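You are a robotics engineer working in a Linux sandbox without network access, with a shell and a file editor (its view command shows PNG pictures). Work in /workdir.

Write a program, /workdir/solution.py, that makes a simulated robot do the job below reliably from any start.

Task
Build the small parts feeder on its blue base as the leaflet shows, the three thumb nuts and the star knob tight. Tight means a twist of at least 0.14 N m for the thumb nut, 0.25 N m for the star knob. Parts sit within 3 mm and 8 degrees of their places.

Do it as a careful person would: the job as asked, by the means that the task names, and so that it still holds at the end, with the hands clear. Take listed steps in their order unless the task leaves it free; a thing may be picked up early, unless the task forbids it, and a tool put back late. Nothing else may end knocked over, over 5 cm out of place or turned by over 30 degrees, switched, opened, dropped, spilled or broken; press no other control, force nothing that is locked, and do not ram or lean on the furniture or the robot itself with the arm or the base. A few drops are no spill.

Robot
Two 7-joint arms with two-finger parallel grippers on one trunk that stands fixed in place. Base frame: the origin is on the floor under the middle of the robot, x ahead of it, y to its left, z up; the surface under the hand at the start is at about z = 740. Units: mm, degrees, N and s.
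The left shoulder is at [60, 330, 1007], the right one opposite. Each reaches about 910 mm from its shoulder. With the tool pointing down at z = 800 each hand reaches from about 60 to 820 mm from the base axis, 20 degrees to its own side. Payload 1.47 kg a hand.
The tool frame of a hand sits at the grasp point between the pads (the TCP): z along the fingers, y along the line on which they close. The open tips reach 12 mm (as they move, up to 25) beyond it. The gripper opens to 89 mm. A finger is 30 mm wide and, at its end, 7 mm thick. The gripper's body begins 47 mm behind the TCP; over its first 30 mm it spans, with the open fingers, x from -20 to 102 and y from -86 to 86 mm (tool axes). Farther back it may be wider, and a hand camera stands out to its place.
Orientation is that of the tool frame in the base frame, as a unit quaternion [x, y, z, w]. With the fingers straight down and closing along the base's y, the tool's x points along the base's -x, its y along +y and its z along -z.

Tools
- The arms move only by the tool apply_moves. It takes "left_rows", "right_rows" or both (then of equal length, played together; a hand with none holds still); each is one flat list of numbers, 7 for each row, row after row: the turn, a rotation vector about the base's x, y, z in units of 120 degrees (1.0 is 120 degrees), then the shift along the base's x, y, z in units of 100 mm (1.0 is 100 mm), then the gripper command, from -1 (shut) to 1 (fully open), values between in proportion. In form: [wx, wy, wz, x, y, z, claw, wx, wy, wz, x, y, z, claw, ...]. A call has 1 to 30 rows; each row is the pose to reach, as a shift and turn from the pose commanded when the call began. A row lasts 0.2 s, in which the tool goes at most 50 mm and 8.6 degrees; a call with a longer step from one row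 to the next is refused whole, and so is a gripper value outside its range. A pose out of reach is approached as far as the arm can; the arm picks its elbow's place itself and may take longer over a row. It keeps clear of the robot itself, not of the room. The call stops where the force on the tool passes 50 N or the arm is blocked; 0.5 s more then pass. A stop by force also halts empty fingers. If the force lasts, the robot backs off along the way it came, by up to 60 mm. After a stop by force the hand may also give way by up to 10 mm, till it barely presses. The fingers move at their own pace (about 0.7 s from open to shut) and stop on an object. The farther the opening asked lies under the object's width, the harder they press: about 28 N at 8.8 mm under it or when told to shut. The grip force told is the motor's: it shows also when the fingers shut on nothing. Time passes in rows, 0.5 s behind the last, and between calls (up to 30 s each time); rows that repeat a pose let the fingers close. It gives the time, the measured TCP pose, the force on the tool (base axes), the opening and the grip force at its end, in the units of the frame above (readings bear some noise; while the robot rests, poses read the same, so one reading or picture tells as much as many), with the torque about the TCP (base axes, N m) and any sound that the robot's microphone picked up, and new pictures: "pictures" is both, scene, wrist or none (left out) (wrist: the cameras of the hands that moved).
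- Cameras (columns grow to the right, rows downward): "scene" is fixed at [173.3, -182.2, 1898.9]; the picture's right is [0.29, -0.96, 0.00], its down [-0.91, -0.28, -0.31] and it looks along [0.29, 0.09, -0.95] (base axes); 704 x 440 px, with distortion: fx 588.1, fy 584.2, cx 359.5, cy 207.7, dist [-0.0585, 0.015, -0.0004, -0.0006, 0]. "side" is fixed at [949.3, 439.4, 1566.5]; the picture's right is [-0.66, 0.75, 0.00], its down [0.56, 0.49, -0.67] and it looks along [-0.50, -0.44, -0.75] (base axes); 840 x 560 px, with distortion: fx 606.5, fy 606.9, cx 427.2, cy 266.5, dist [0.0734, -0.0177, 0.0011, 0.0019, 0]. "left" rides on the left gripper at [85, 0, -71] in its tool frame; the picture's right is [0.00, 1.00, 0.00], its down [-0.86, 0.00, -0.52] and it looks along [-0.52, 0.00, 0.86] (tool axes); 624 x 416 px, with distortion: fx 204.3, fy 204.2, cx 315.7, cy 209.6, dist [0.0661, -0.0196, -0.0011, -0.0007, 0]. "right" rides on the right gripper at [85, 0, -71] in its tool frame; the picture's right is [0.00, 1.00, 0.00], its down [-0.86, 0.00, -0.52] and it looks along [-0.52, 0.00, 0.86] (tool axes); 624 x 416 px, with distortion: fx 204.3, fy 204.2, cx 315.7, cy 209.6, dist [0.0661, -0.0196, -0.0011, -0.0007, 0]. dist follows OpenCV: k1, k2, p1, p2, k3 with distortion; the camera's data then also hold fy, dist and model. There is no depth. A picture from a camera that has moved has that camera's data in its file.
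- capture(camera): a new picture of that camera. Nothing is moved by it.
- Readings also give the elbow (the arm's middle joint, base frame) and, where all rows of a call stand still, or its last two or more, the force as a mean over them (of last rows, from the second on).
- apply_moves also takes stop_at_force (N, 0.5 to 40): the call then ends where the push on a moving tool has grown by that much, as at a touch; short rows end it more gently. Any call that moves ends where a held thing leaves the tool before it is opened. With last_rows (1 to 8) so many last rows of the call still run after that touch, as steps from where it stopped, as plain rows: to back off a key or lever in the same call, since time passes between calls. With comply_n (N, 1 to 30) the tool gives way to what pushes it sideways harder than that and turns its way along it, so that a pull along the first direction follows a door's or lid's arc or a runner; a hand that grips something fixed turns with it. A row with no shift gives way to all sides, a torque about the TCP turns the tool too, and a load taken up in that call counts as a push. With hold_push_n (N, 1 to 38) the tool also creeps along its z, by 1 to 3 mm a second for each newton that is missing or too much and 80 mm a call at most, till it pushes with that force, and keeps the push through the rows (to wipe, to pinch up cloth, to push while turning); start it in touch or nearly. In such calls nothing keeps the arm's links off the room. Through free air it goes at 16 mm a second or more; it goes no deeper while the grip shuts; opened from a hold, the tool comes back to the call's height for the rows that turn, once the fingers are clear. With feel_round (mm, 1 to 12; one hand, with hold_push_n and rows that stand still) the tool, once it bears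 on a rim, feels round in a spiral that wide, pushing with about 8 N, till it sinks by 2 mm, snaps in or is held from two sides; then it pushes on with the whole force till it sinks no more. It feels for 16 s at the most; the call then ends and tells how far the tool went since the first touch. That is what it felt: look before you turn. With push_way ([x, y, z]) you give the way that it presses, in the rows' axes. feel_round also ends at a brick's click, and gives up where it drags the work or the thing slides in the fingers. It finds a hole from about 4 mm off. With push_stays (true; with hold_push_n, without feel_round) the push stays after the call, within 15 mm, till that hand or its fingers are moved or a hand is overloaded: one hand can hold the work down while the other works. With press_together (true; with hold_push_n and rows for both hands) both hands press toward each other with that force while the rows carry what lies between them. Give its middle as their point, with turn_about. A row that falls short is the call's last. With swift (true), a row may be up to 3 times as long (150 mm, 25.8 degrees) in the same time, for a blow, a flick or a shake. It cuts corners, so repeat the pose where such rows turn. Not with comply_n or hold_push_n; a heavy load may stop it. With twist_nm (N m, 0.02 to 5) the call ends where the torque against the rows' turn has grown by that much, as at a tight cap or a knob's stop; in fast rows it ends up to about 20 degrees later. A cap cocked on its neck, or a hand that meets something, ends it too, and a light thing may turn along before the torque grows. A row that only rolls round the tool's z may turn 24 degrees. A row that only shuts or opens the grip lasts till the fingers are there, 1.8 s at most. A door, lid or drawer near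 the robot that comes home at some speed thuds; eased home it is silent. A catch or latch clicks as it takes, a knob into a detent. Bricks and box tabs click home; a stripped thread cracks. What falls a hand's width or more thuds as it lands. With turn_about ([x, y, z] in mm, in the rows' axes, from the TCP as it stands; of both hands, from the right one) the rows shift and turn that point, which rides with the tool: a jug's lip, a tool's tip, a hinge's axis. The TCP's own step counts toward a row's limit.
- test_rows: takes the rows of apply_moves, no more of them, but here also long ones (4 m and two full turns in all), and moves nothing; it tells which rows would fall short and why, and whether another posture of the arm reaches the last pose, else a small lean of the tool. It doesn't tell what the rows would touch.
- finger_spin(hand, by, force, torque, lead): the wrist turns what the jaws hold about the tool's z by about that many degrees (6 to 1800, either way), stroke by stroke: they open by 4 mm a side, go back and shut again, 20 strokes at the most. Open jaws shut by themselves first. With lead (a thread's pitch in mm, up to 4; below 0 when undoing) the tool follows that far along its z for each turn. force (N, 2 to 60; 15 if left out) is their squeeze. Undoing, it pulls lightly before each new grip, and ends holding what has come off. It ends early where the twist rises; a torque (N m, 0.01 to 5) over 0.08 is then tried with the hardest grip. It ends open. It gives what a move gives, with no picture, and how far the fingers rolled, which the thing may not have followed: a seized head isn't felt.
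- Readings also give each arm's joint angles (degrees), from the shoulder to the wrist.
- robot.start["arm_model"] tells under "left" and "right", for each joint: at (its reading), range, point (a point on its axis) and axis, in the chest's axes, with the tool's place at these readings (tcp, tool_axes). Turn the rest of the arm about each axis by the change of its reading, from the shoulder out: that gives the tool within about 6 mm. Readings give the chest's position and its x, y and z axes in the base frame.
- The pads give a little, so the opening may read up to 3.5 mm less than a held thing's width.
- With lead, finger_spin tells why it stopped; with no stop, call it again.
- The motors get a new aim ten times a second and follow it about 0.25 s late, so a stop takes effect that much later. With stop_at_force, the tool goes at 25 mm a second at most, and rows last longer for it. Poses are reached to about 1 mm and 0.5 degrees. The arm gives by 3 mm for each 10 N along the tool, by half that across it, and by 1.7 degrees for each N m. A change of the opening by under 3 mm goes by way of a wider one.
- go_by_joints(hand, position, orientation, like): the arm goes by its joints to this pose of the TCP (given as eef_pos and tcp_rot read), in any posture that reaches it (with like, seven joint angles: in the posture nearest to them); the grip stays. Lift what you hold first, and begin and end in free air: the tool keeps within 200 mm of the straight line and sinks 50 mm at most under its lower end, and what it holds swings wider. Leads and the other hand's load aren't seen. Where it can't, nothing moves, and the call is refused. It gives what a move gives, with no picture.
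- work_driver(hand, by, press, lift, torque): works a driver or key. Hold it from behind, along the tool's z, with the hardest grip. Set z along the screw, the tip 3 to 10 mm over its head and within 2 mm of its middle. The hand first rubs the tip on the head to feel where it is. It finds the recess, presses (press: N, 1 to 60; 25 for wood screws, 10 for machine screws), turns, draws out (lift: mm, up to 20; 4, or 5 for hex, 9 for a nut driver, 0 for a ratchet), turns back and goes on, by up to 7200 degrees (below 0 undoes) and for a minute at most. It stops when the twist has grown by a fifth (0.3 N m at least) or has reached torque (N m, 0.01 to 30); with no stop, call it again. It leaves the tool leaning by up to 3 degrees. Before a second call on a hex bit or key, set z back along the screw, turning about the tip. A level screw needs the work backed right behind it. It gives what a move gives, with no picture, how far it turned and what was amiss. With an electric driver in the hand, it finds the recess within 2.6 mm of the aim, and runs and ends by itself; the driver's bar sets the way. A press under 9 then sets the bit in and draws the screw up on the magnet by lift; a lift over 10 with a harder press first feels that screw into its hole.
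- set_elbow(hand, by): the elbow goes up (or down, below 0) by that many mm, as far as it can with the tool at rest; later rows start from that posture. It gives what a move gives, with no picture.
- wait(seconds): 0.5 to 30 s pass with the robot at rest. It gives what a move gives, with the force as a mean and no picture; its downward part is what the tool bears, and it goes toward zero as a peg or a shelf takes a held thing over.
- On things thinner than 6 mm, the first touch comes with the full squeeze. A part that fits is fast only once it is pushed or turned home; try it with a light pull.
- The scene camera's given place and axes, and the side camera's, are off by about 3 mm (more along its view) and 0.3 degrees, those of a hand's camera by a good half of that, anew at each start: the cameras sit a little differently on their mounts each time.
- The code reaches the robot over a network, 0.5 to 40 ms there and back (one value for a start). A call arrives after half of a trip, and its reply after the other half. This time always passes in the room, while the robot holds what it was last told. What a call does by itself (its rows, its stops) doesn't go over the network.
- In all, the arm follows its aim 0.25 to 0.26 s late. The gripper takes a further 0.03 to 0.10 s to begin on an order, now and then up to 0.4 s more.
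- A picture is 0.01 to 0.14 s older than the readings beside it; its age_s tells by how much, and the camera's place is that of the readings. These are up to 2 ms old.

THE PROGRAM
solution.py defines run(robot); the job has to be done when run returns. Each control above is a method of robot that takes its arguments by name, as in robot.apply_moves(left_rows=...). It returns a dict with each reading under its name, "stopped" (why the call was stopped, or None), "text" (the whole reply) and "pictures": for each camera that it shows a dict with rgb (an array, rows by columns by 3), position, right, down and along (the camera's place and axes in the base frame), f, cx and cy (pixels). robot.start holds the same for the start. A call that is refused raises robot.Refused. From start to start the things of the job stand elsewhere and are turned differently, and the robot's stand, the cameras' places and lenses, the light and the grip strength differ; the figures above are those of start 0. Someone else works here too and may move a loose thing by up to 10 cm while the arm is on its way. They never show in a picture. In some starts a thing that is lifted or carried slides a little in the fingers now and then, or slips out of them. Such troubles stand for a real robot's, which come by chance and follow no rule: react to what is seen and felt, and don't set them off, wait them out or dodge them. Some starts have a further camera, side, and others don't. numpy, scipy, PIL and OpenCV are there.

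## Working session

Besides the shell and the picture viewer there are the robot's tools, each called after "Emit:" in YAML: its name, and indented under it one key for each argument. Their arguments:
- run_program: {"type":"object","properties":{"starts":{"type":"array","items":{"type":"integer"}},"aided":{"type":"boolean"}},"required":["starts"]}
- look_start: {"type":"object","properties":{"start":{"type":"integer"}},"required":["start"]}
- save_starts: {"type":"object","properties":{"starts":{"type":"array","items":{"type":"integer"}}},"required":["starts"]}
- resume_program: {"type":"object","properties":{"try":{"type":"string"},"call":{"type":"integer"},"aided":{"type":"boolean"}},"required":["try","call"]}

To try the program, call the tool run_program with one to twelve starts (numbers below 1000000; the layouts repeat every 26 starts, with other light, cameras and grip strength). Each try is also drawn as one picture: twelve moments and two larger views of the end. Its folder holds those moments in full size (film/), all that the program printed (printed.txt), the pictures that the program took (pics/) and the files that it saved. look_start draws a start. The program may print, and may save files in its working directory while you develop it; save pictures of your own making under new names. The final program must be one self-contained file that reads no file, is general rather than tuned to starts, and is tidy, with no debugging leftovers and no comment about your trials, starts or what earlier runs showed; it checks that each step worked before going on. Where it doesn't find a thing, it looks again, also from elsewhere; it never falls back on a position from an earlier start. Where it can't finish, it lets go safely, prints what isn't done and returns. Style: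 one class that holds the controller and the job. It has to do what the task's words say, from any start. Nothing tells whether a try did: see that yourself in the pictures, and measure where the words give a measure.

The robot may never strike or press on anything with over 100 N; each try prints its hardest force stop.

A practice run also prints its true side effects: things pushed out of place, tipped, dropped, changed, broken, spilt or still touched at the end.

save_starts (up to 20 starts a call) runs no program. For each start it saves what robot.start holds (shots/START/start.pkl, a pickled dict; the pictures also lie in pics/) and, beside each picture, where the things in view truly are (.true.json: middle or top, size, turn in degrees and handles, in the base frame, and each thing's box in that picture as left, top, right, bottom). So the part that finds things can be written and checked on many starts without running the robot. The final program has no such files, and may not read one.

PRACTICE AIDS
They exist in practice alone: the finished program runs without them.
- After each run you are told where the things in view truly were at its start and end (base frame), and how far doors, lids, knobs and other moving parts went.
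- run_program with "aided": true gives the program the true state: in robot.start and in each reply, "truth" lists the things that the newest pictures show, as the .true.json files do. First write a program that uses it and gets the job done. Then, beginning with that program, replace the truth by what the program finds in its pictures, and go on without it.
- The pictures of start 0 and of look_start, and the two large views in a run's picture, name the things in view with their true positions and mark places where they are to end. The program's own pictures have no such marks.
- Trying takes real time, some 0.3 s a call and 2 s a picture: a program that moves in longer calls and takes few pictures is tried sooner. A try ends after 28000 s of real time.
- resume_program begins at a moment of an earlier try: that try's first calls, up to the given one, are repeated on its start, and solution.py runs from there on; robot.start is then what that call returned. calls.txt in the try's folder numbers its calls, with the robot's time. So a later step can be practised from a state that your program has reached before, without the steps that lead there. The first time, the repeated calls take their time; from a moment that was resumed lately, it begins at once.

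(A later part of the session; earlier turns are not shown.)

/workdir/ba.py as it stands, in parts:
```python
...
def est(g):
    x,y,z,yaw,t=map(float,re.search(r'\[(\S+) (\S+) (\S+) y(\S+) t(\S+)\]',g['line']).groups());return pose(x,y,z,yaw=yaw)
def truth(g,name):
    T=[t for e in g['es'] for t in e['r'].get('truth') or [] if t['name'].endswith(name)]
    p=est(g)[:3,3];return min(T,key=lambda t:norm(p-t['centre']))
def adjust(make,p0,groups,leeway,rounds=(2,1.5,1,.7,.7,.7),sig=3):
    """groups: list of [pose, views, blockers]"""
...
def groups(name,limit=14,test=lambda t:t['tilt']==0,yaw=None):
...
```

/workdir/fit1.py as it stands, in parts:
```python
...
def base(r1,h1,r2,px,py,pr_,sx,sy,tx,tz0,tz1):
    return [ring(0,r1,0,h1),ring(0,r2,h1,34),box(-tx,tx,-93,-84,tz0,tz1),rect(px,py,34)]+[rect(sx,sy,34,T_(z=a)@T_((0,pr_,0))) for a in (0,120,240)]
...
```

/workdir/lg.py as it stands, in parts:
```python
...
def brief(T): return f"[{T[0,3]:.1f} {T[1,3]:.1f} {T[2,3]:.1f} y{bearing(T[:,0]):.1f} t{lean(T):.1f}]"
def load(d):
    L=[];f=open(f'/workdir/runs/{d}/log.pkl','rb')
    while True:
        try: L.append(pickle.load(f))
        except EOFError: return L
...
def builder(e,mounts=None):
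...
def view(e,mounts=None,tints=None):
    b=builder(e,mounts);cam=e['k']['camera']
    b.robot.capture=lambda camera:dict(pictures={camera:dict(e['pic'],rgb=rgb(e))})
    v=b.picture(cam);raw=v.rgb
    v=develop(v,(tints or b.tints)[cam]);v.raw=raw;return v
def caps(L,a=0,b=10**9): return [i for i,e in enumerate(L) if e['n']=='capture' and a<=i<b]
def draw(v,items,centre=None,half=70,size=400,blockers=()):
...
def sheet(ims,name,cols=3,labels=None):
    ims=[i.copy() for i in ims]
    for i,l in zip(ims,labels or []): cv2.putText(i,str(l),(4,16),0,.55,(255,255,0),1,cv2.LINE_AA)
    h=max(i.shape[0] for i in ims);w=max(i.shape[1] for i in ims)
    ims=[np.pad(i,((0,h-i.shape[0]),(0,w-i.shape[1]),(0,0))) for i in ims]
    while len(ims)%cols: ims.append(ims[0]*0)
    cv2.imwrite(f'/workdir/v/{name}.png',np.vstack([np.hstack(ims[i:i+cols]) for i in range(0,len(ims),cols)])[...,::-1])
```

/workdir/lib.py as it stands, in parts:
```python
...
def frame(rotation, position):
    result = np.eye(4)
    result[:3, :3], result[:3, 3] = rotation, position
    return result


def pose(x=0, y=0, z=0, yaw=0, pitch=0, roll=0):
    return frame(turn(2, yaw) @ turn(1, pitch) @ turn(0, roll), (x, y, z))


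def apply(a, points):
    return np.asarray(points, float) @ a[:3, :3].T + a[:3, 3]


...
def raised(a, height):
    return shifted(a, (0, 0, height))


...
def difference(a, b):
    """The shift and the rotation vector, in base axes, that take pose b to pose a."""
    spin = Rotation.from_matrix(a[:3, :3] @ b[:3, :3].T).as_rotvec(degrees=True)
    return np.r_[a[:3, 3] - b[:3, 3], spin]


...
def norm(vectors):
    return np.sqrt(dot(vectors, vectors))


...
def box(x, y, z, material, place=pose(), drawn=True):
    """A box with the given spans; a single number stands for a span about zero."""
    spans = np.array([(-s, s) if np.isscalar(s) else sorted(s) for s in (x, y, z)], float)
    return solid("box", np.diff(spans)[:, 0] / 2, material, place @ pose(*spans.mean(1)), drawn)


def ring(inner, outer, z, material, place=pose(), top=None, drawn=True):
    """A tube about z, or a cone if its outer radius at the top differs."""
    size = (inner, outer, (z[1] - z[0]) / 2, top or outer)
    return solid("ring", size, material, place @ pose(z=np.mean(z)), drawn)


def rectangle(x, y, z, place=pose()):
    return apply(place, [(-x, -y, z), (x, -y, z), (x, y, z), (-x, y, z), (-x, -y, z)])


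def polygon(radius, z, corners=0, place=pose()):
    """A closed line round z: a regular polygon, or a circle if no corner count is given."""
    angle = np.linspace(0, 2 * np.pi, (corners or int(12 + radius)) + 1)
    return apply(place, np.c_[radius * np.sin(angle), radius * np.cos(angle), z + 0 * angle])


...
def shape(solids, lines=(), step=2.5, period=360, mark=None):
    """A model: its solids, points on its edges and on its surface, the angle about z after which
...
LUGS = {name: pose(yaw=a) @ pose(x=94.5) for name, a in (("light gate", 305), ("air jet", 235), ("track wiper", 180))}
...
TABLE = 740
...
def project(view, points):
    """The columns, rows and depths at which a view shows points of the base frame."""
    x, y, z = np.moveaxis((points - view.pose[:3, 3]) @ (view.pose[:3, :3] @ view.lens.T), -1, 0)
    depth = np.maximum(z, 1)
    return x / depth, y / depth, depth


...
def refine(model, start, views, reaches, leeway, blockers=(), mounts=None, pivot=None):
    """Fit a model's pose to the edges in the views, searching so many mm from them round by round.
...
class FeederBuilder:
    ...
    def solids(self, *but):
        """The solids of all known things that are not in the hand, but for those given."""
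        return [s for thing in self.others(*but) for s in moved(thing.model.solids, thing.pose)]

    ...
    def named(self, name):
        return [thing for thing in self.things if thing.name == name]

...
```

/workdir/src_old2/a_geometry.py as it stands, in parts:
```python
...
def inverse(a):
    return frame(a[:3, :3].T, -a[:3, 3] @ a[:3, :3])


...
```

View /workdir/v/s.png

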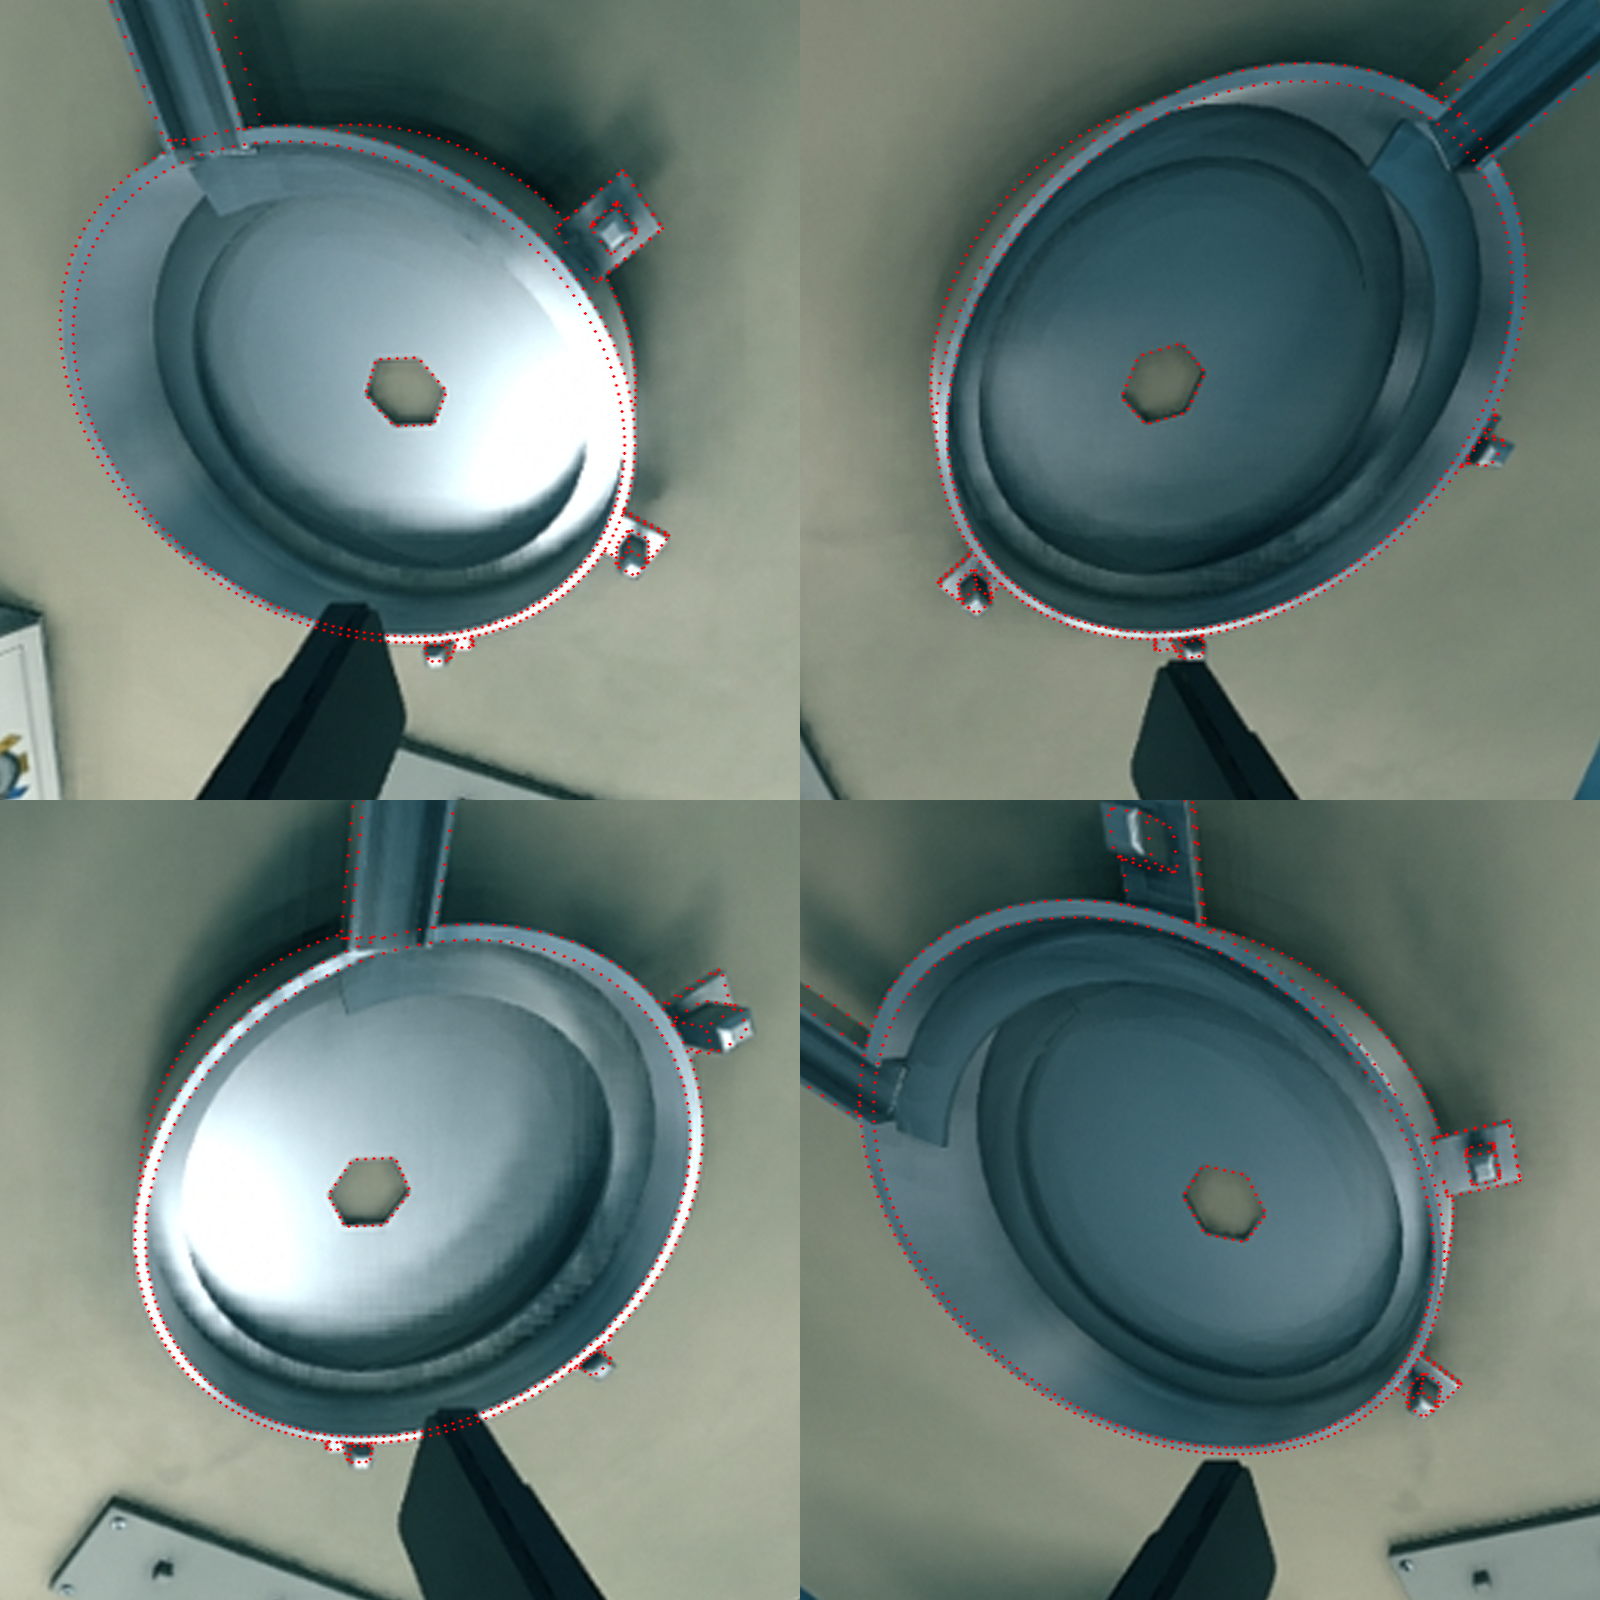

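```bash
cd /workdir; export OMP_NUM_THREADS=1 OPENBLAS_NUM_THREADS=1; cat > x7.py <<'E'
from ba import *
def bowl(ri,ro,H,fl,hx,lr,lz,lt,lw,le,pw,ph,tw,th,ox,ow,oa,oz,ob,oi,oy):
    lugs=[pose(yaw=a)@pose(x=lr) for a in(305,235,180)];O=pose(yaw=oa)@pose(y=oy)
    return shape([ring(ri,ro,(0,H),"steel",drawn=False), ring(13.5,ri,(0,fl),"steel",drawn=False),box((79,ox),ow,(ob,oz),"steel",O)]
        +[box((-14,le),lw,(lt,lz),"steel",l) for l in lugs]+[box(pw,pw,(lz,ph),"steel",l) for l in lugs]
        +[box((66,78),14,(0,4+(a-50)/11),"steel",pose(yaw=a),drawn=False) for a in range(60,380,20)],
        [polygon(ri,H,90),polygon(ro,H,90),polygon(ro,0,90),polygon(hx,fl,6)]+[rectangle(tw,tw,th,l) for l in lugs]+[apply(O,[(81,s*oi,oz),(ox,s*oi,oz)]) for s in(-1,1)],step=3)
G=[]
for g in pickle.load(open('v/close_bowl.pkl','rb')):
    if 'LOST' in g['line'] or 'start19' in g['run']: continue
    t=truth(g,'feeder bowl');P=est(g)
    if t['tilt']>0 or abs(P[2,3]-t['foot_top_z'][0])>3: continue
    P=pose(*P[:2,3],t['foot_top_z'][0],yaw=t['yaw'])
    b=builder(g['es'][-1]);near=b.named('feeder bowl')[0]
    G.append([P,[view(e) for e in g['es']],b.solids(near)])
p=adjust(bowl,dict(ri=77.8,ro=81,H=44.5,fl=4.6,hx=14.4,lr=94.7,lz=23.4,lt=20.5,lw=9.1,le=10,pw=4.2,ph=36.4,tw=2.2,th=39.5,ox=113,ow=9.5,oa=10,oz=43.9,ob=35,oi=7,oy=0),G,(5,5,.02,.02,.02,.3),rounds=(1.5,1.5,1,1,.7,.7),sig=1.5)
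m=bowl(**p);ims=[];C=[]
for g in G:
  for v in g[1]:
    for k,c in enumerate([apply(l,(0,0,30)) for l in LUGS.values()]+[np.array((97,17,40))]):
      c=apply(g[0],c);x,y,d=project(v,c[None])
      if 40<x[0]<584 and 40<y[0]<380: C.append((k==3,d[0],v,g,c))
C.sort(key=lambda c:c[1])
for c in [c for c in C if not c[0]][:12:2]+[c for c in C if c[0]][:6:2]:
  ims+=[draw(c[2],[],c[4],22+8*c[0],260),draw(c[2],[(m,c[3][0])],c[4],22+8*c[0],260)]
sheet(ims,'s',6)
E
time python3 x7.py
```

```text
w 0.38 rms 0.24 ri=77.79(0.01) ro=80.93(0.01) H=44.71(0.02) fl=4.87(0.09) hx=14.37(0.04) lr=94.94(0.03) lz=24.26(0.09) lt=23.29(0.17) lw=8.99(0.03) le=10.08(0.05) pw=3.96(0.02) ph=36.69(0.16) tw=2.47(0.05) th=40.66(0.10) ox=112.47(0.18) ow=9.31(0.05) oa=6.75(0.25) oz=44.01(0.09) ob=34.66(0.26) oi=7.59(0.06) oy=5.11(0.41)
real	0m39.429s
user	0m38.288s
sys	0m1.026s
```

View /workdir/v/s.png

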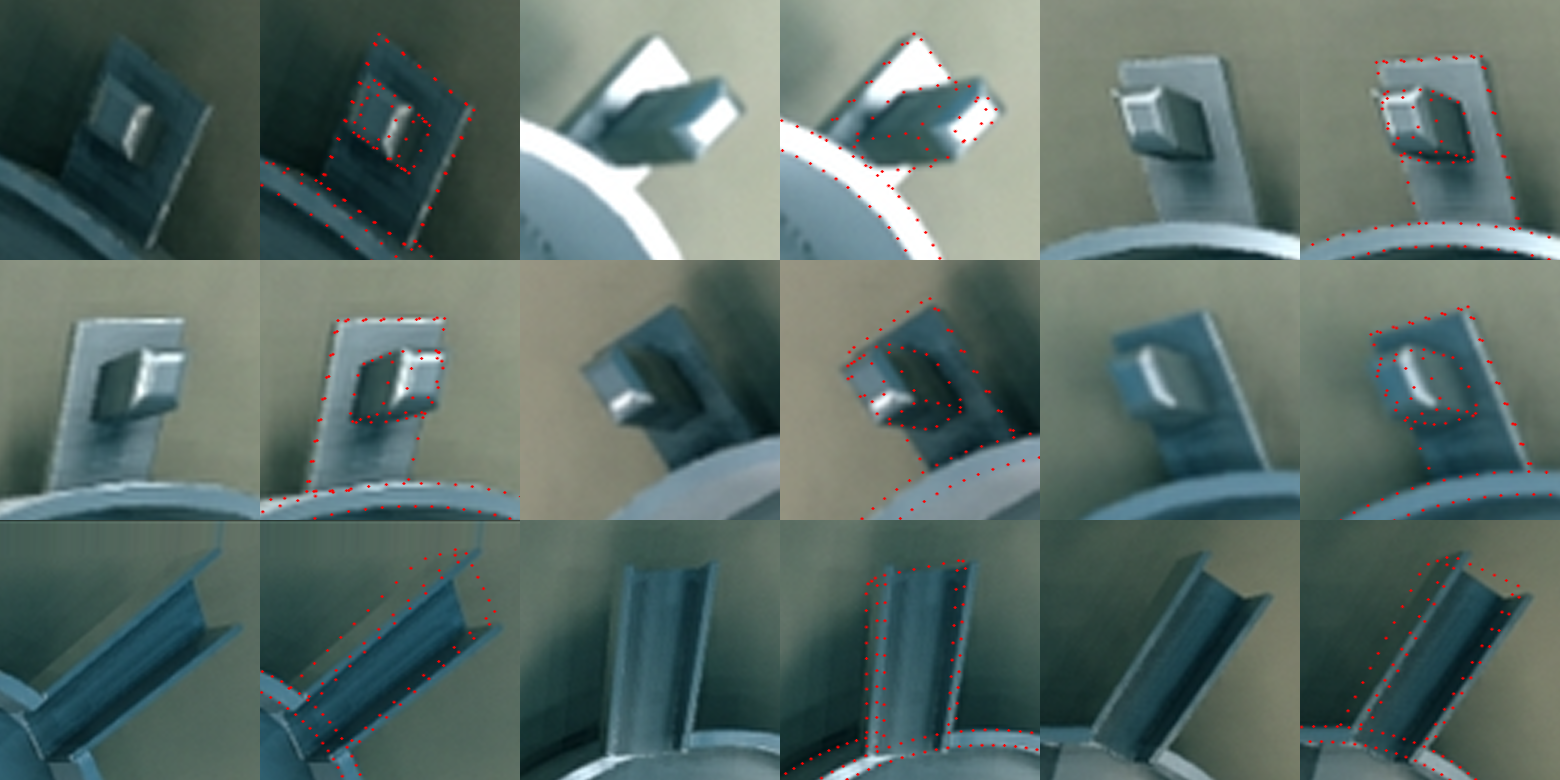

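```bash
cd /workdir; export OMP_NUM_THREADS=1 OPENBLAS_NUM_THREADS=1; grep -h calibrate runs/011*/trace.txt | cut -c1-250; cat > x8.py <<'E'
from lg import *
import re
def calviews(run):
    L=[];f=open(f'/workdir/runs/{run}/log.pkl','rb')
    m=next(re.search(r'#(\d+) calibrate (\d+) views base\[(\S+) (\S+) (\S+) y(\S+)',l) for l in open(f'runs/{run}/trace.txt') if 'calibrate' in l)
    while len(L)<int(m[1]): L.append(pickle.load(f))
    c=caps(L)[-int(m[2]):]
    return [view(L[i]) for i in c],builder(L[c[-1]]),pose(*map(float,m.groups()[2:]))
if __name__=='__main__':
    V,b,P=calviews('011_start19')
    sheet([draw(v,[(b.base.model,b.base.pose),(b.base.model,P)],None,size=330) for v in V],'s',4)
    print(brief(b.base.pose),brief(P),[brief(v.pose) for v in V])
E
python3 x8.py
```

```text
   68.9 #44 calibrate 8 views base[532.0 -64.0 740.0 y3.1 t0.1] scene[ 0.81 -0.01 -0.69 -0.01  0.25  0.05] right[-0.42 -0.14 -1.91  0.06  0.04  0.04] left[-0.64  1.85 -2.42  0.13 -0.05  0.02] side[ 0.11 -0.24  2.87 -0.05  0.1  -0.06] (3.8s)
   62.2 #44 calibrate 8 views base[460.2 -80.0 740.0 y-90.0 t0.1] scene[ 0.52  0.97 -3.29 -0.31  0.14  0.07] right[-0.48 -0.22  1.09 -0.22 -0.07  0.08] left[-0.31  0.51  1.05  0.01  0.05 -0.06] side[-0.48 -0.59  0.28  0.18 -0.15 -0.02] (4.0s)
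   61.6 #42 calibrate 8 views base[535.1 20.8 740.0 y-174.2 t0.2] scene[-0.53 -0.76 -0.81  0.23 -0.17 -0.02] right[ 0.47 -0.03 -0.91 -0.08 -0.    0.02] left[ 0.92 -0.31 -1.59 -0.07  0.07  0.09] side[ 0.39  0.07 -0.41 -0.04  0.13 -0.03] (3.4s)
   60.0 #42 calibrate 8 views base[459.9 -30.1 740.0 y-89.9 t0.2] scene[-0.07  0.14 -2.36 -0.   -0.05 -0.04] right[-0.52  0.74  1.29 -0.12  0.03 -0.06] left[ 0.68 -0.25  0.46 -0.22  0.07  0.04] side[0. 0. 0. 0. 0. 0.] (3.5s)
   67.1 #44 calibrate 8 views base[664.9 -93.5 740.0 y-102.0 t0.2] scene[-0.14  0.11 -1.59 -0.04 -0.06  0.  ] right[ 0.91 -0.33 -1.49  0.1   0.01 -0.05] left[ 0.74  0.22  2.43  0.1  -0.04  0.02] side[-0.13  0.01 -0.04 -0.01 -0.06  0.  ] (4.0s)
   64.0 #44 calibrate 8 views base[459.9 -79.8 740.0 y-90.0 t0.1] scene[-0.11  0.18 -0.02 -0.05 -0.05 -0.01] right[ 0.21  1.2  -0.08 -0.07  0.21  0.02] left[ 0.1   1.47  0.46 -0.01  0.08  0.  ] side[-0.33 -0.91  1.19  0.15 -0.09  0.02] (4.1s)
   68.1 #44 calibrate 8 views base[459.9 -129.9 740.0 y-90.0 t0.0] scene[ 0.7   0.18 -1.99 -0.04  0.21 -0.01] right[ 0.04 -1.39 -1.23  0.03 -0.02  0.16] left[-0.61  1.   -2.4   0.06  0.17 -0.01] side[-0.2  -0.41  0.49  0.06 -0.08 -0.02] (4.2s)
   62.1 #42 calibrate 8 views base[505.3 -25.6 740.0 y-89.1 t0.5] scene[ 0.76  0.7  -2.15 -0.21  0.23  0.05] right[ 0.6   1.49 -2.77 -0.13 -0.06 -0.  ] left[ 1.72  0.62 -3.11  0.22  0.33  0.1 ] side[ 0.19 -0.24  2.96 -0.07  0.04  0.02] (3.6s)
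[663.3 -91.8 737.1 y-102.1 t0.0] [664.9 -93.5 740.0 y-102.0 t0.0] ['[508.9 -94.8 942.0 y104.2 t138.0]', '[612.0 -205.2 976.3 y-165.9 t148.7]', '[748.8 -8.0 967.0 y-84.2 t148.7]', '[619.5 35.7 919.2 y6.0 t137.7]', '[626.0 -204.3 967.9 y161.5 t148.8]', '[758.7 -163.5 931.4 y-112.6 t143.4]', '[686.9 43.9 955.7 y-24.4 t143.2]', '[572.0 -42.4 942.2 y61.3 t148.8]']
```

View /workdir/v/s.png

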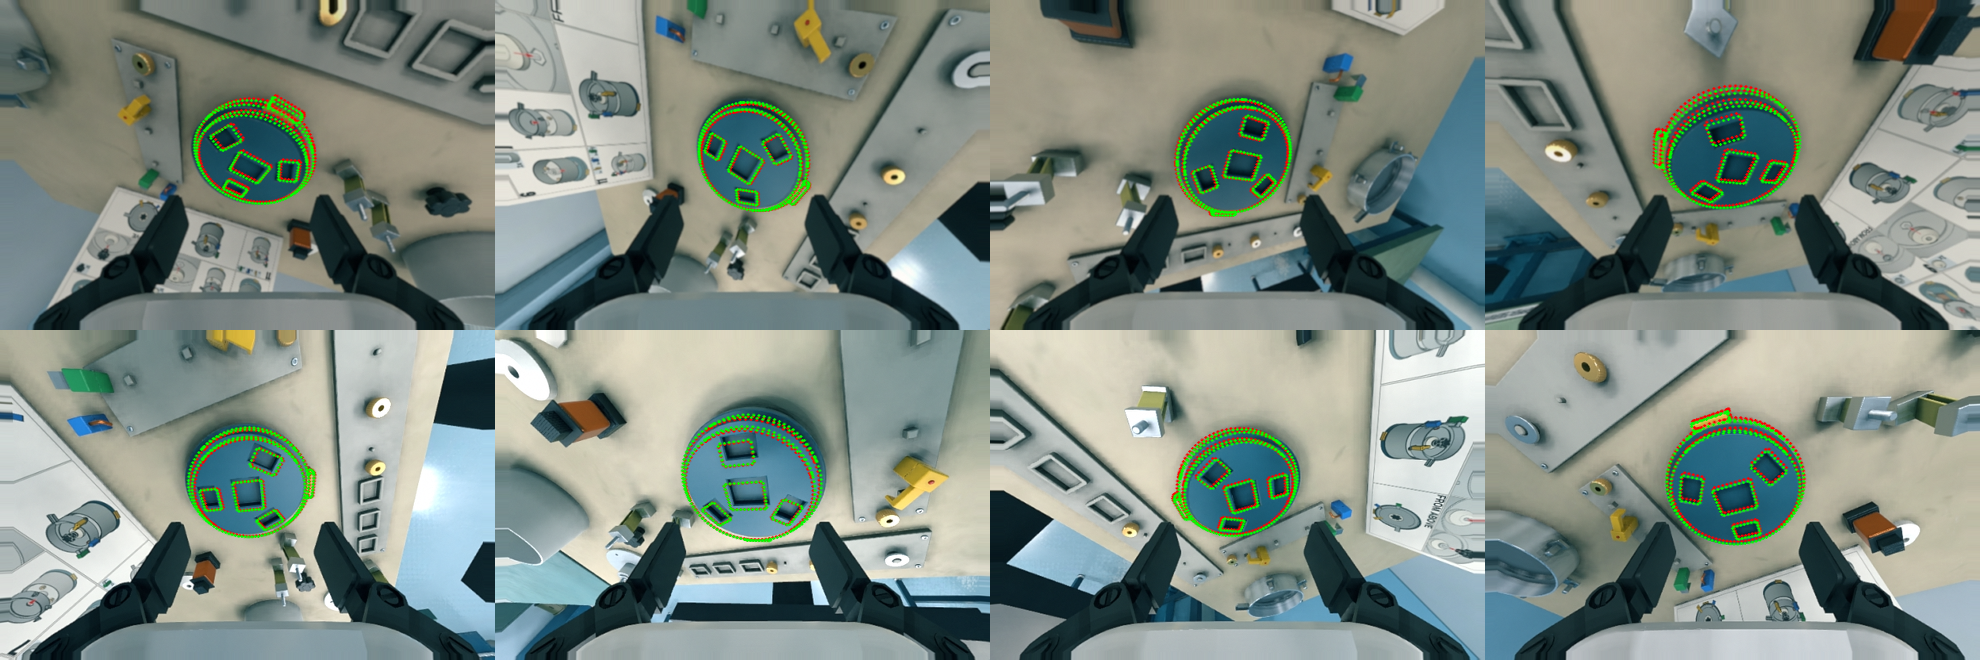

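```bash
cd /workdir; export OMP_NUM_THREADS=1 OPENBLAS_NUM_THREADS=1; cat > x9.py <<'E'
from x8 import *
def residuals(V,m,P):
    for v in V:
        Q=refine(m,P,[v],(5,4,3,2,1.5,1,.7,.7),(9,9,9,.05,.05,3));yield difference(Q,P)[[0,1,2,5]]
def cal(V,b,m,reaches=(4,3,2,1.5,1,.7,.7)):
    mounts={c:np.eye(4) for c in b.mounts}
    for v in V: v.pose=v.given
    P=refine(m,raised(b.base.pose,TABLE-b.base.pose[2,3]),V,reaches,(20,20,.1,.2,.2,20),mounts=mounts)
    return P,mounts
if __name__=='__main__':
  for run in['011_start19','011_start7']:
    V,b,P=calviews(run);P,M=cal(V,b,b.base.model)
    print(run,brief(P))
    for v,r in zip(V,residuals(V,b.base.model,P)): print('  ',v.camera,r)
  L=load('011_start19')
  for i in range(20,44):
    e=L[i];r=e['r'];h=e['k'].get('hand') or e['k'].get('camera') or list(e['k'])[0][:-5]
    print(i,e['n'][:7],h,r['t'],r.get(h+'_eef_pos'),e['k'].get('position') and np.round(e['k']['position'],1),r.get('stopped'),e.get('pic',{}).get('position'),e.get('pic',{}).get('age_s'),r.get(h+'_wrist_force'))
E
python3 x9.py
```

```text
011_start19 [664.9 -93.5 740.0 y-102.0 t0.2]
   left [ 1.38 -3.4  -0.13  0.32]
   left [ 4.61 -2.33 -2.86 -0.33]
   left [ 1.36 -3.72 -3.86 -0.34]
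   left [ 0.42 -1.62 -0.89  0.19]
   right [ 0.74 -2.32 -3.23  1.79]
   right [-2.29 -0.43 -5.41 -3.98]
   right [ 6.12 -0.51  0.72  0.38]
   right [-0.02 -0.21  0.8  -0.02]
011_start7 [505.3 -25.6 740.0 y-89.1 t0.5]
   left [ 0.96 -0.41 -0.52  0.19]
   left [ 0.38 -0.29  0.31 -0.17]
   left [-0.17  0.05 -0.14  0.18]
   left [ 0.   -1.04 -0.49  0.03]
   right [ 0.07 -1.38  0.82 -0.06]
   right [ 1.02 -0.72  0.55  0.41]
   right [0.43 0.19 0.3  0.07]
   right [-0.17 -0.18  0.35  0.13]Traceback (most recent call last):
  File "/workdir/x9.py", line 18, in <module>
    print(i,e['n'][:7],h,r['t'],r.get(h+'_eef_pos'),e['k'].get('position') and np.round(e['k']['position'],1),r.get('stopped'),e.get('pic',{}).get('position'),e.get('pic',{}).get('age_s'),r.get(h+'_wrist_force'))
                         ~^^^^^
KeyError: 't'
```

```bash
cd /workdir; export OMP_NUM_THREADS=1 OPENBLAS_NUM_THREADS=1; cat > x10.py <<'E'
from x9 import *
V,b,P=calviews('011_start19');P,M=cal(V,b,b.base.model)
sheet([draw(v,[(b.base.model,P)],P[:3,3]+(0,0,25),100,480) for v in V],'s',4)
L=load('011_start19')[:60]
for i in range(16,44):
    e=L[i];r=e['r'];h=e['k'].get('hand') or e['k'].get('camera') or list(e['k'])[0][:-5]
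    print(i,e['n'][:7],h,r.get('t'),r.get(h+'_eef_pos'),r.get('stopped') or '',e.get('pic',{}).get('position',''),e.get('pic',{}).get('age_s',''))
print([ (i,t['centre'],t['yaw']) for i,e in enumerate(L) for t in e['r'].get('truth') or [] if t['name']=='feeder base' and e['n']=='capture'])
E
python3 x10.py
```

```text
16 capture side None None  [ 103.4  940.5 1703.7] 0.125
17 go_by_j left 31.2 [427.1, 218.7, 1070.1]   
18 go_by_j left 36.9 [604.0, -82.4, 887.5]   
19 apply_m left 37.6 [604.3, -82.2, 887.6]   
20 capture left None None  [509.5 -95.  941.8] 0.031
21 go_by_j left 40.6 [621.2, -125.0, 901.5]   
22 apply_m left 41.3 [621.2, -124.9, 901.0]   
23 capture left None None  [ 612.3 -205.2  976.4] 0.035
24 go_by_j left 43.4 [676.5, -43.5, 892.0]   
25 apply_m left 44.1 [676.3, -43.9, 891.8]   
26 capture left None None  [749.4  -8.6 967.1] 0.041
27 go_by_j left 47.1 [640.7, -58.3, 865.4]   
28 apply_m left 47.8 [640.6, -58.5, 865.3]   
29 capture left None None  [620.   35.2 919.4] 0.022
30 go_by_j left 50.4 [444.8, 230.6, 1070.0]   
31 go_by_j left 52.6 [249.4, 520.2, 1050.5]   
32 go_by_j right 56.2 [652.7, -123.0, 897.2]   
33 apply_m right 56.9 [652.6, -123.4, 897.5]   
34 capture right None None  [ 625.3 -204.4  967.3] 0.029
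35 go_by_j right 59.8 [680.0, -117.9, 868.0]   
36 apply_m right 60.5 [680.1, -118.3, 868.2]   
37 capture right None None  [ 758.1 -163.4  930.9] 0.02
38 go_by_j right 62.8 [660.5, -43.1, 892.9]   
39 apply_m right 63.5 [660.4, -43.1, 892.9]   
40 capture right None None  [686.8  44.1 954.9] 0.016
41 go_by_j right 66.4 [646.7, -83.3, 871.5]   
42 apply_m right 67.1 [646.8, -83.2, 871.8]   
43 capture right None None  [571.9 -42.6 941.5] 0.046
[(3, [665.0, -97.0, 757.0], -102.0), (6, [665.0, -97.0, 757.0], -102.0), (10, [665.0, -97.0, 757.0], -102.0), (13, [665.0, -97.0, 757.0], -102.0), (15, [665.0, -97.0, 757.0], -102.0), (16, [665.0, -97.0, 757.0], -102.0), (20, [665.0, -97.0, 757.0], -102.0), (23, [665.0, -97.0, 757.0], -102.0), (26, [665.0, -97.0, 757.0], -102.0), (29, [665.0, -97.0, 757.0], -102.0), (34, [665.0, -97.0, 757.0], -102.0), (37, [665.0, -97.0, 757.0], -102.0), (40, [665.0, -97.0, 757.0], -102.0), (43, [665.0, -97.0, 757.0], -102.0), (46, [665.0, -97.0, 757.0], -102.0), (49, [665.0, -97.0, 757.0], -102.0), (52, [665.0, -97.0, 757.0], -102.0), (55, [665.0, -97.0, 757.0], -102.0), (59, [665.0, -97.0, 757.0], -102.0)]
```

View /workdir/v/s.png

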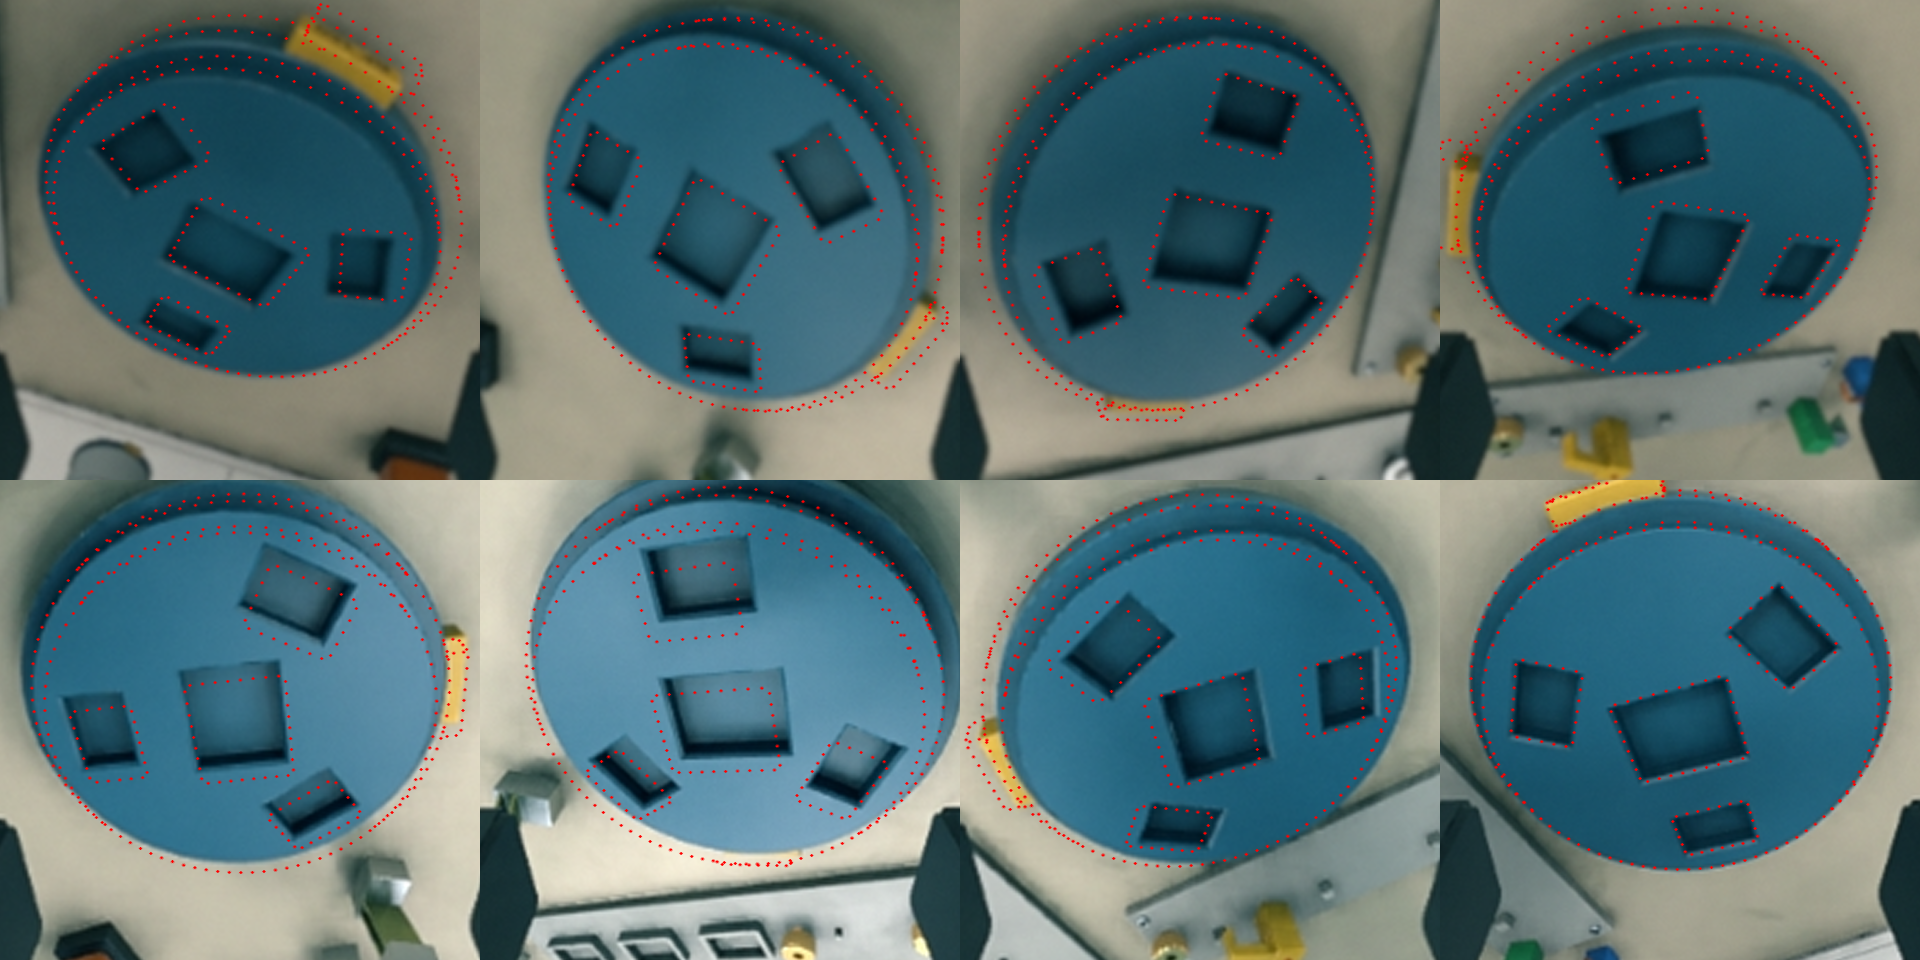

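```bash
cd /workdir; export OMP_NUM_THREADS=1 OPENBLAS_NUM_THREADS=1; cat > x11.py <<'E'
from lg import *
L=load(sys.argv[1]);name=sys.argv[2];A=list(map(int,sys.argv[3:]))
for a,z in zip(A[::2],A[1::2]):
  for i in range(a,z):
    e=L[i];r=e['r'];h=e['k'].get('hand') or e['k'].get('camera') or list(e['k'])[0][:-5]
    if e['n']=='capture': continue
    p=np.array(r[h+'_eef_pos']);T=[t for t in r.get('truth') or [] if t['name'].endswith(name)]
    t=min(T,key=lambda t:norm(p-t['centre'])) if T else {}
    print(i,e['n'][:7],r['t'],p,'o',r[h+'_opening'],'g',r[h+'_grip_force'],'F',r[h+'_wrist_force'],(r.get('stopped') or '')[:50],t.get('centre'),t.get('tilt'),t.get('yaw'),' '.join(l for l in r['text'].split('\n') if 'sound' in l or 'heard' in l))
E
python3 x11.py 011_start0 nut 508 514 551 558; grep -c "lose " runs/011*/trace.txt; grep -h "lose " runs/011*/trace.txt | cut -c1-100; cat runs/011_start0/printed.txt | tail -3; ls runs/011_start0; python3 - <<'E'
from lg import *
L=load('011_start0');print(L[364]['r']['text'])
E
```

```text
508 apply_m 884.7 [ 607.5 -412.9  771.7] o 32.9 g 0.1 F [-0.6, 0.6, 0.0]  [606.0, -413.0, 747.0] 0 91.0 
509 apply_m 885.5 [ 606.1 -413.2  771.7] o 32.9 g 0.0 F [-0.4, 0.1, -0.5]  [606.0, -413.0, 747.0] 0 91.0 
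510 apply_m 886.4 [ 606.1 -413.2  771.7] o 19.2 g 27.7 F [0.1, -0.7, -1.3]  [606.0, -413.0, 748.0] 0 91.0 
511 apply_m 887.7 [ 605.8 -412.7  783.7] o 19.2 g 27.4 F [-0.7, 0.0, -0.2]  [605.0, -413.0, 760.0] 0 91.0 
512 apply_m 889.1 [ 605.4 -412.7  886.2] o 10.4 g 2.3 F [-0.3, -0.7, -0.2]  [620.0, -410.0, 756.0] 108 100.0 
513 apply_m 890.0 [ 605.4 -412.7  886.2] o 24.3 g 0.0 F [0.5, 0.0, -0.5]  [637.0, -411.0, 748.0] 180 99.0 
551 apply_m 945.7 [ 637.6 -406.8  769.9] o 33.4 g 0.1 F [-0.2, 0.5, -0.8]  [637.0, -411.0, 748.0] 180 99.0 
552 apply_m 946.4 [ 637.8 -407.7  769.4] o 33.4 g 0.0 F [0.6, -0.3, 0.1]  [637.0, -411.0, 748.0] 180 99.0 
553 apply_m 947.1 [ 637.8 -407.8  768.3] o 33.4 g 0.1 F [-0.9, 0.2, 0.0]  [637.0, -411.0, 748.0] 180 99.0 
554 apply_m 948.1 [ 637.7 -407.6  767.7] o 19.2 g 27.6 F [0.3, -0.2, 0.2]  [637.0, -411.0, 748.0] 180 99.0 
555 apply_m 949.4 [ 637.2 -408.   779.9] o 19.2 g 27.6 F [0.0, 0.6, -0.2]  [637.0, -412.0, 760.0] 180 99.0 
556 apply_m 951.2 [ 637.2 -407.3  882.6] o 0.0 g 21.7 F [0.7, -0.1, -0.3] stopped in row 4 (right hand): the held thing left [656.0, -416.0, 747.0] 0 70.0 
557 apply_m 952.2 [ 637.2 -407.3  882.5] o 13.9 g 0.0 F [0.5, 0.1, 0.0]  [656.0, -416.0, 747.0] 0 70.0 
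runs/011_start0/trace.txt:3
runs/011_start12/trace.txt:0
runs/011_start13/trace.txt:0
runs/011_start14/trace.txt:0
runs/011_start19/trace.txt:0
runs/011_start2/trace.txt:0
runs/011_start4/trace.txt:1
runs/011_start7/trace.txt:3
  889.1 #513 lose thumb nut[605.0 -412.8 740.0 y42.2 t0.1] (0.0s)
  951.2 #557 lose thumb nut[637.2 -411.4 755.8 y-111.2 t172.6] (0.0s)
 1995.0 #1066 lose centre cone[532.1 -54.2 909.4 y-56.8 t0.3] (0.0s)
 1135.5 #623 lose thumb nut[395.8 97.1 756.1 y21.9 t124.4] (0.0s)
  767.9 #414 lose thumb nut[371.6 -127.0 748.4 y-2.1 t0.1] (0.0s)
 1315.2 #577 lose drive cover[673.4 351.0 740.7 y-5.7 t0.5] (0.0s)
 1496.7 #714 lose feeder bowl[505.0 -26.7 910.3 y-89.2 t0.7] (0.0s)
KeyError: 'dev limit'

t 2304.3 cpu 425 MB 350
calls.txt
film
film.png
log.pkl
pics
printed.txt
solution.py
trace.txt
t: 668.7
left_eef_pos: [250.1, 520.2, 1050.3]
left_tcp_rot: [0.924, 0.383, -0.001, -0.001]
left_wrist_force: [0.1, 0.4, 0.1]
left_mean force: [0.01, 0.09, -0.07]
left_ft_torque: [-0.02, -0.01, -0.04]
left_opening: 88.7
left_grip_force: 0.0
left_joint angles: [-44.4, -41.8, -0.4, 138.5, -0.3, 83.3, 0.4]
left_elbow: [-53.9, 219.8, 1260.5]
right_eef_pos: [536.3, -9.6, 875.9]
right_tcp_rot: [0.994, 0.108, 0.004, -0.002]
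right_wrist_force: [0.2, -0.4, 1.1]
right_mean force: [-0.1, 0.08, -0.08]
right_ft_torque: [-0.04, -0.03, -0.01]
right_opening: 29.0
right_grip_force: 0.0
right_joint angles: [25.2, 24.8, 10.1, 99.9, -5.2, 55.1, 24.9]
right_elbow: [212.9, -249.4, 1251.2]
chest position: [-0.1, 0.2, 1007.0]
chest axes: [[1.0, 0.0, 0.0], [0.0, 1.0, 0.0], [0.0, 0.0, 1.0]]
fingers rolled: 209.0
strokes: 4
stopped: the twist at the wrist rose to the torque asked for
```

```bash
cd /workdir; export OMP_NUM_THREADS=1 OPENBLAS_NUM_THREADS=1; python3 x11.py 011_start7 nut 410 415; echo; python3 x11.py 011_start7 cover 572 578; echo;  python3 x11.py 011_start0 cone 1058 1067; echo; python3 x11.py 011_start7 bowl 711 715; cat > x12.py <<'E'
from lg import *
# slides: offset of held thing (truth) in the tool frame over time
for run in sys.argv[1:]:
    L=load(run);prev=None
    for i,e in enumerate(L):
        r=e['r']
        if e['n']=='capture':
            st=e['state'];continue
        h=e['k'].get('hand') or list(e['k'])[0][:-5]
        if r[h+'_grip_force']<15 or r[h+'_opening']<1: prev=None;continue
        T=frame(Rotation.from_quat(r[h+'_tcp_rot']).as_matrix(),r[h+'_eef_pos'])
        tr=[t for t in r.get('truth') or [] if t['name'] not in('feeder base','leaflet')]
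        if prev is None:
            t=min(tr,key=lambda t:norm(T[:3,3]-t['centre'])-max(t['size'])/2*(r[h+'_opening']<8));name=t['name']
        c=[t for t in tr if t['name']==name]
        if not c: continue
        t=min(c,key=lambda t:norm(T[:3,3]-t['centre']));p=apply(inverse(T),t['centre'])
        if prev is not None and norm(p-prev)>2.6 and 'hold_push_n' not in e['k']: print(run,i,r['t'],name,e['n'][:6],(p-prev).round(1),t['tilt'],r[h+'_opening'],(r['stopped'] or '')[-30:])
        prev=p
E
python3 x12.py 011_start{0,2,4,7,12,13,14} | head -50
```

```text
410 apply_m 764.3 [ 372.5 -127.6  779.6] o 32.6 g 0.1 F [-0.1, 0.2, 0.6]  [372.0, -127.0, 755.0] 0 84.0 
411 apply_m 765.2 [ 372.4 -127.6  779.6] o 19.0 g 24.3 F [0.0, 0.2, 0.6]  [372.0, -127.0, 756.0] 0 84.0 
412 apply_m 766.5 [ 371.6 -127.4  791.8] o 19.0 g 23.9 F [0.0, -0.6, -0.3]  [371.0, -127.0, 768.0] 0 84.0 
413 apply_m 767.9 [ 371.9 -127.4  892.5] o 0.1 g 19.2 F [-0.2, 0.2, 0.2]  [367.0, -127.0, 756.0] 176 127.0 
414 apply_m 768.8 [ 372.4 -127.7  893.1] o 13.8 g 0.1 F [0.1, 0.5, 0.1]  [365.0, -128.0, 756.0] 180 127.0 

572 apply_m 1309.6 [598.8 318.5 854.4] o 17.9 g 0.0 F [-0.7, -0.6, -0.5]  [673.0, 351.0, 784.0] 0 -112.0 
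573 apply_m 1310.9 [598.8 318.7 835.7] o 17.9 g 0.1 F [0.4, 0.1, -0.2]  [673.0, 351.0, 784.0] 0 -112.0 
574 apply_m 1312.0 [598.6 318.5 835.4] o 2.8 g 21.1 F [-0.4, -0.6, -0.2]  [672.0, 352.0, 784.0] 0 -111.0 
575 apply_m 1313.4 [598.9 318.1 847.8] o 2.8 g 21.2 F [-0.1, 1.3, -2.1]  [672.0, 352.0, 785.0] 1 -111.0 
576 apply_m 1315.2 [599.1 318.5 953.1] o 0.0 g 19.4 F [0.2, 0.1, 0.1] stopped in row 4 (left hand): the held thing left  [541.0, 310.0, 784.0] 0 -129.0 
577 apply_m 1316.2 [599.2 318.6 951.8] o 13.7 g 0.1 F [0.3, -0.7, -0.6]  [541.0, 310.0, 784.0] 0 -129.0 

1058 apply_m 1986.3 [438.8 119.6 781.1] o 68.1 g 0.1 F [0.1, -0.2, 1.0]  [439.0, 120.0, 749.0] 0 75.0 
1059 apply_m 1987.0 [439.  120.1 782.3] o 68.1 g 0.0 F [0.3, -0.3, -1.2]  [439.0, 120.0, 749.0] 0 75.0 
1060 apply_m 1988.4 [439.3 120.1 764.8] o 68.1 g 0.0 F [-0.1, 0.2, -0.1]  [439.0, 120.0, 749.0] 0 75.0 
1061 apply_m 1989.8 [439.2 120.2 764.9] o 53.8 g 27.7 F [-0.3, 1.0, 0.2]  [439.0, 120.0, 749.0] 0 75.0 
1062 apply_m 1991.1 [439.3 120.  776.8] o 53.8 g 27.0 F [-0.1, 0.0, -0.5]  [439.0, 120.0, 761.0] 0 75.0 
1063 apply_m 1992.5 [439.6 121.4 878.4] o 53.8 g 27.9 F [-0.1, 0.8, -1.8]  [439.0, 122.0, 862.0] 0 75.0 
1064 go_by_j 1993.7 [439.  121.  986.4] o 53.3 g 0.0 F [0.4, 0.0, 0.2]  [438.0, 121.0, 782.0] 0 73.0 
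1065 go_by_j 1995.0 [532.5 -54.5 968.1] o 0.0 g 23.0 F [0.5, 0.0, 0.4] stopped (right hand): the held thing left the tool [438.0, 121.0, 749.0] 0 73.0 heard: thud
1066 apply_m 1995.9 [532.2 -53.3 968.2] o 14.1 g 0.1 F [0.3, -1.0, 0.9]  [438.0, 121.0, 749.0] 0 73.0 

711 apply_m 1494.9 [585.6 -11.9 916. ] o 4.6 g 22.5 F [2.7, 1.0, -1.5]  [501.0, -31.0, 892.0] 4 -89.0 
712 apply_m 1495.6 [584.8 -11.9 917.3] o 5.3 g 23.0 F [3.3, 0.5, -2.5]  [500.0, -31.0, 891.0] 2 -89.0 
713 apply_m 1496.7 [582.7 -12.  968.6] o 9.0 g 23.8 F [-2.2, -0.3, -7.0]  [504.0, -30.0, 919.0] 13 -89.0 
714 apply_m 1497.7 [582.8 -11.9 969.9] o 23.4 g 0.0 F [0.5, 0.2, 0.0]  [512.0, -30.0, 892.0] 11 -88.0 
011_start0 969 1850.8 drive cover go_by_ [-1.   0.5  7.3] 3 4.2 
011_start7 163 238.7 spring pack apply_ [-0.9 -0.2 10.9] 0 21.9 
011_start7 575 1313.4 drive cover apply_ [-0.4  0.  11.2] 1 2.8 
011_start7 611 1352.5 drive cover apply_ [0.1 1.4 2.5] 2 3.5 
011_start7 672 1431.8 small feeder bowl go_by_ [-0.4  3.5 22.7] 10 6.8 
011_start7 675 1433.7 small feeder bowl apply_ [-0.  -2.  -7.9] 4 5.1 
011_start7 676 1434.9 small feeder bowl apply_ [ 0.2 -0.5 -3. ] 1 4.4 , as far along as the tool got
011_start7 713 1496.7 small feeder bowl apply_ [ 0.8  8.7 22.8] 13 9.0 
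```

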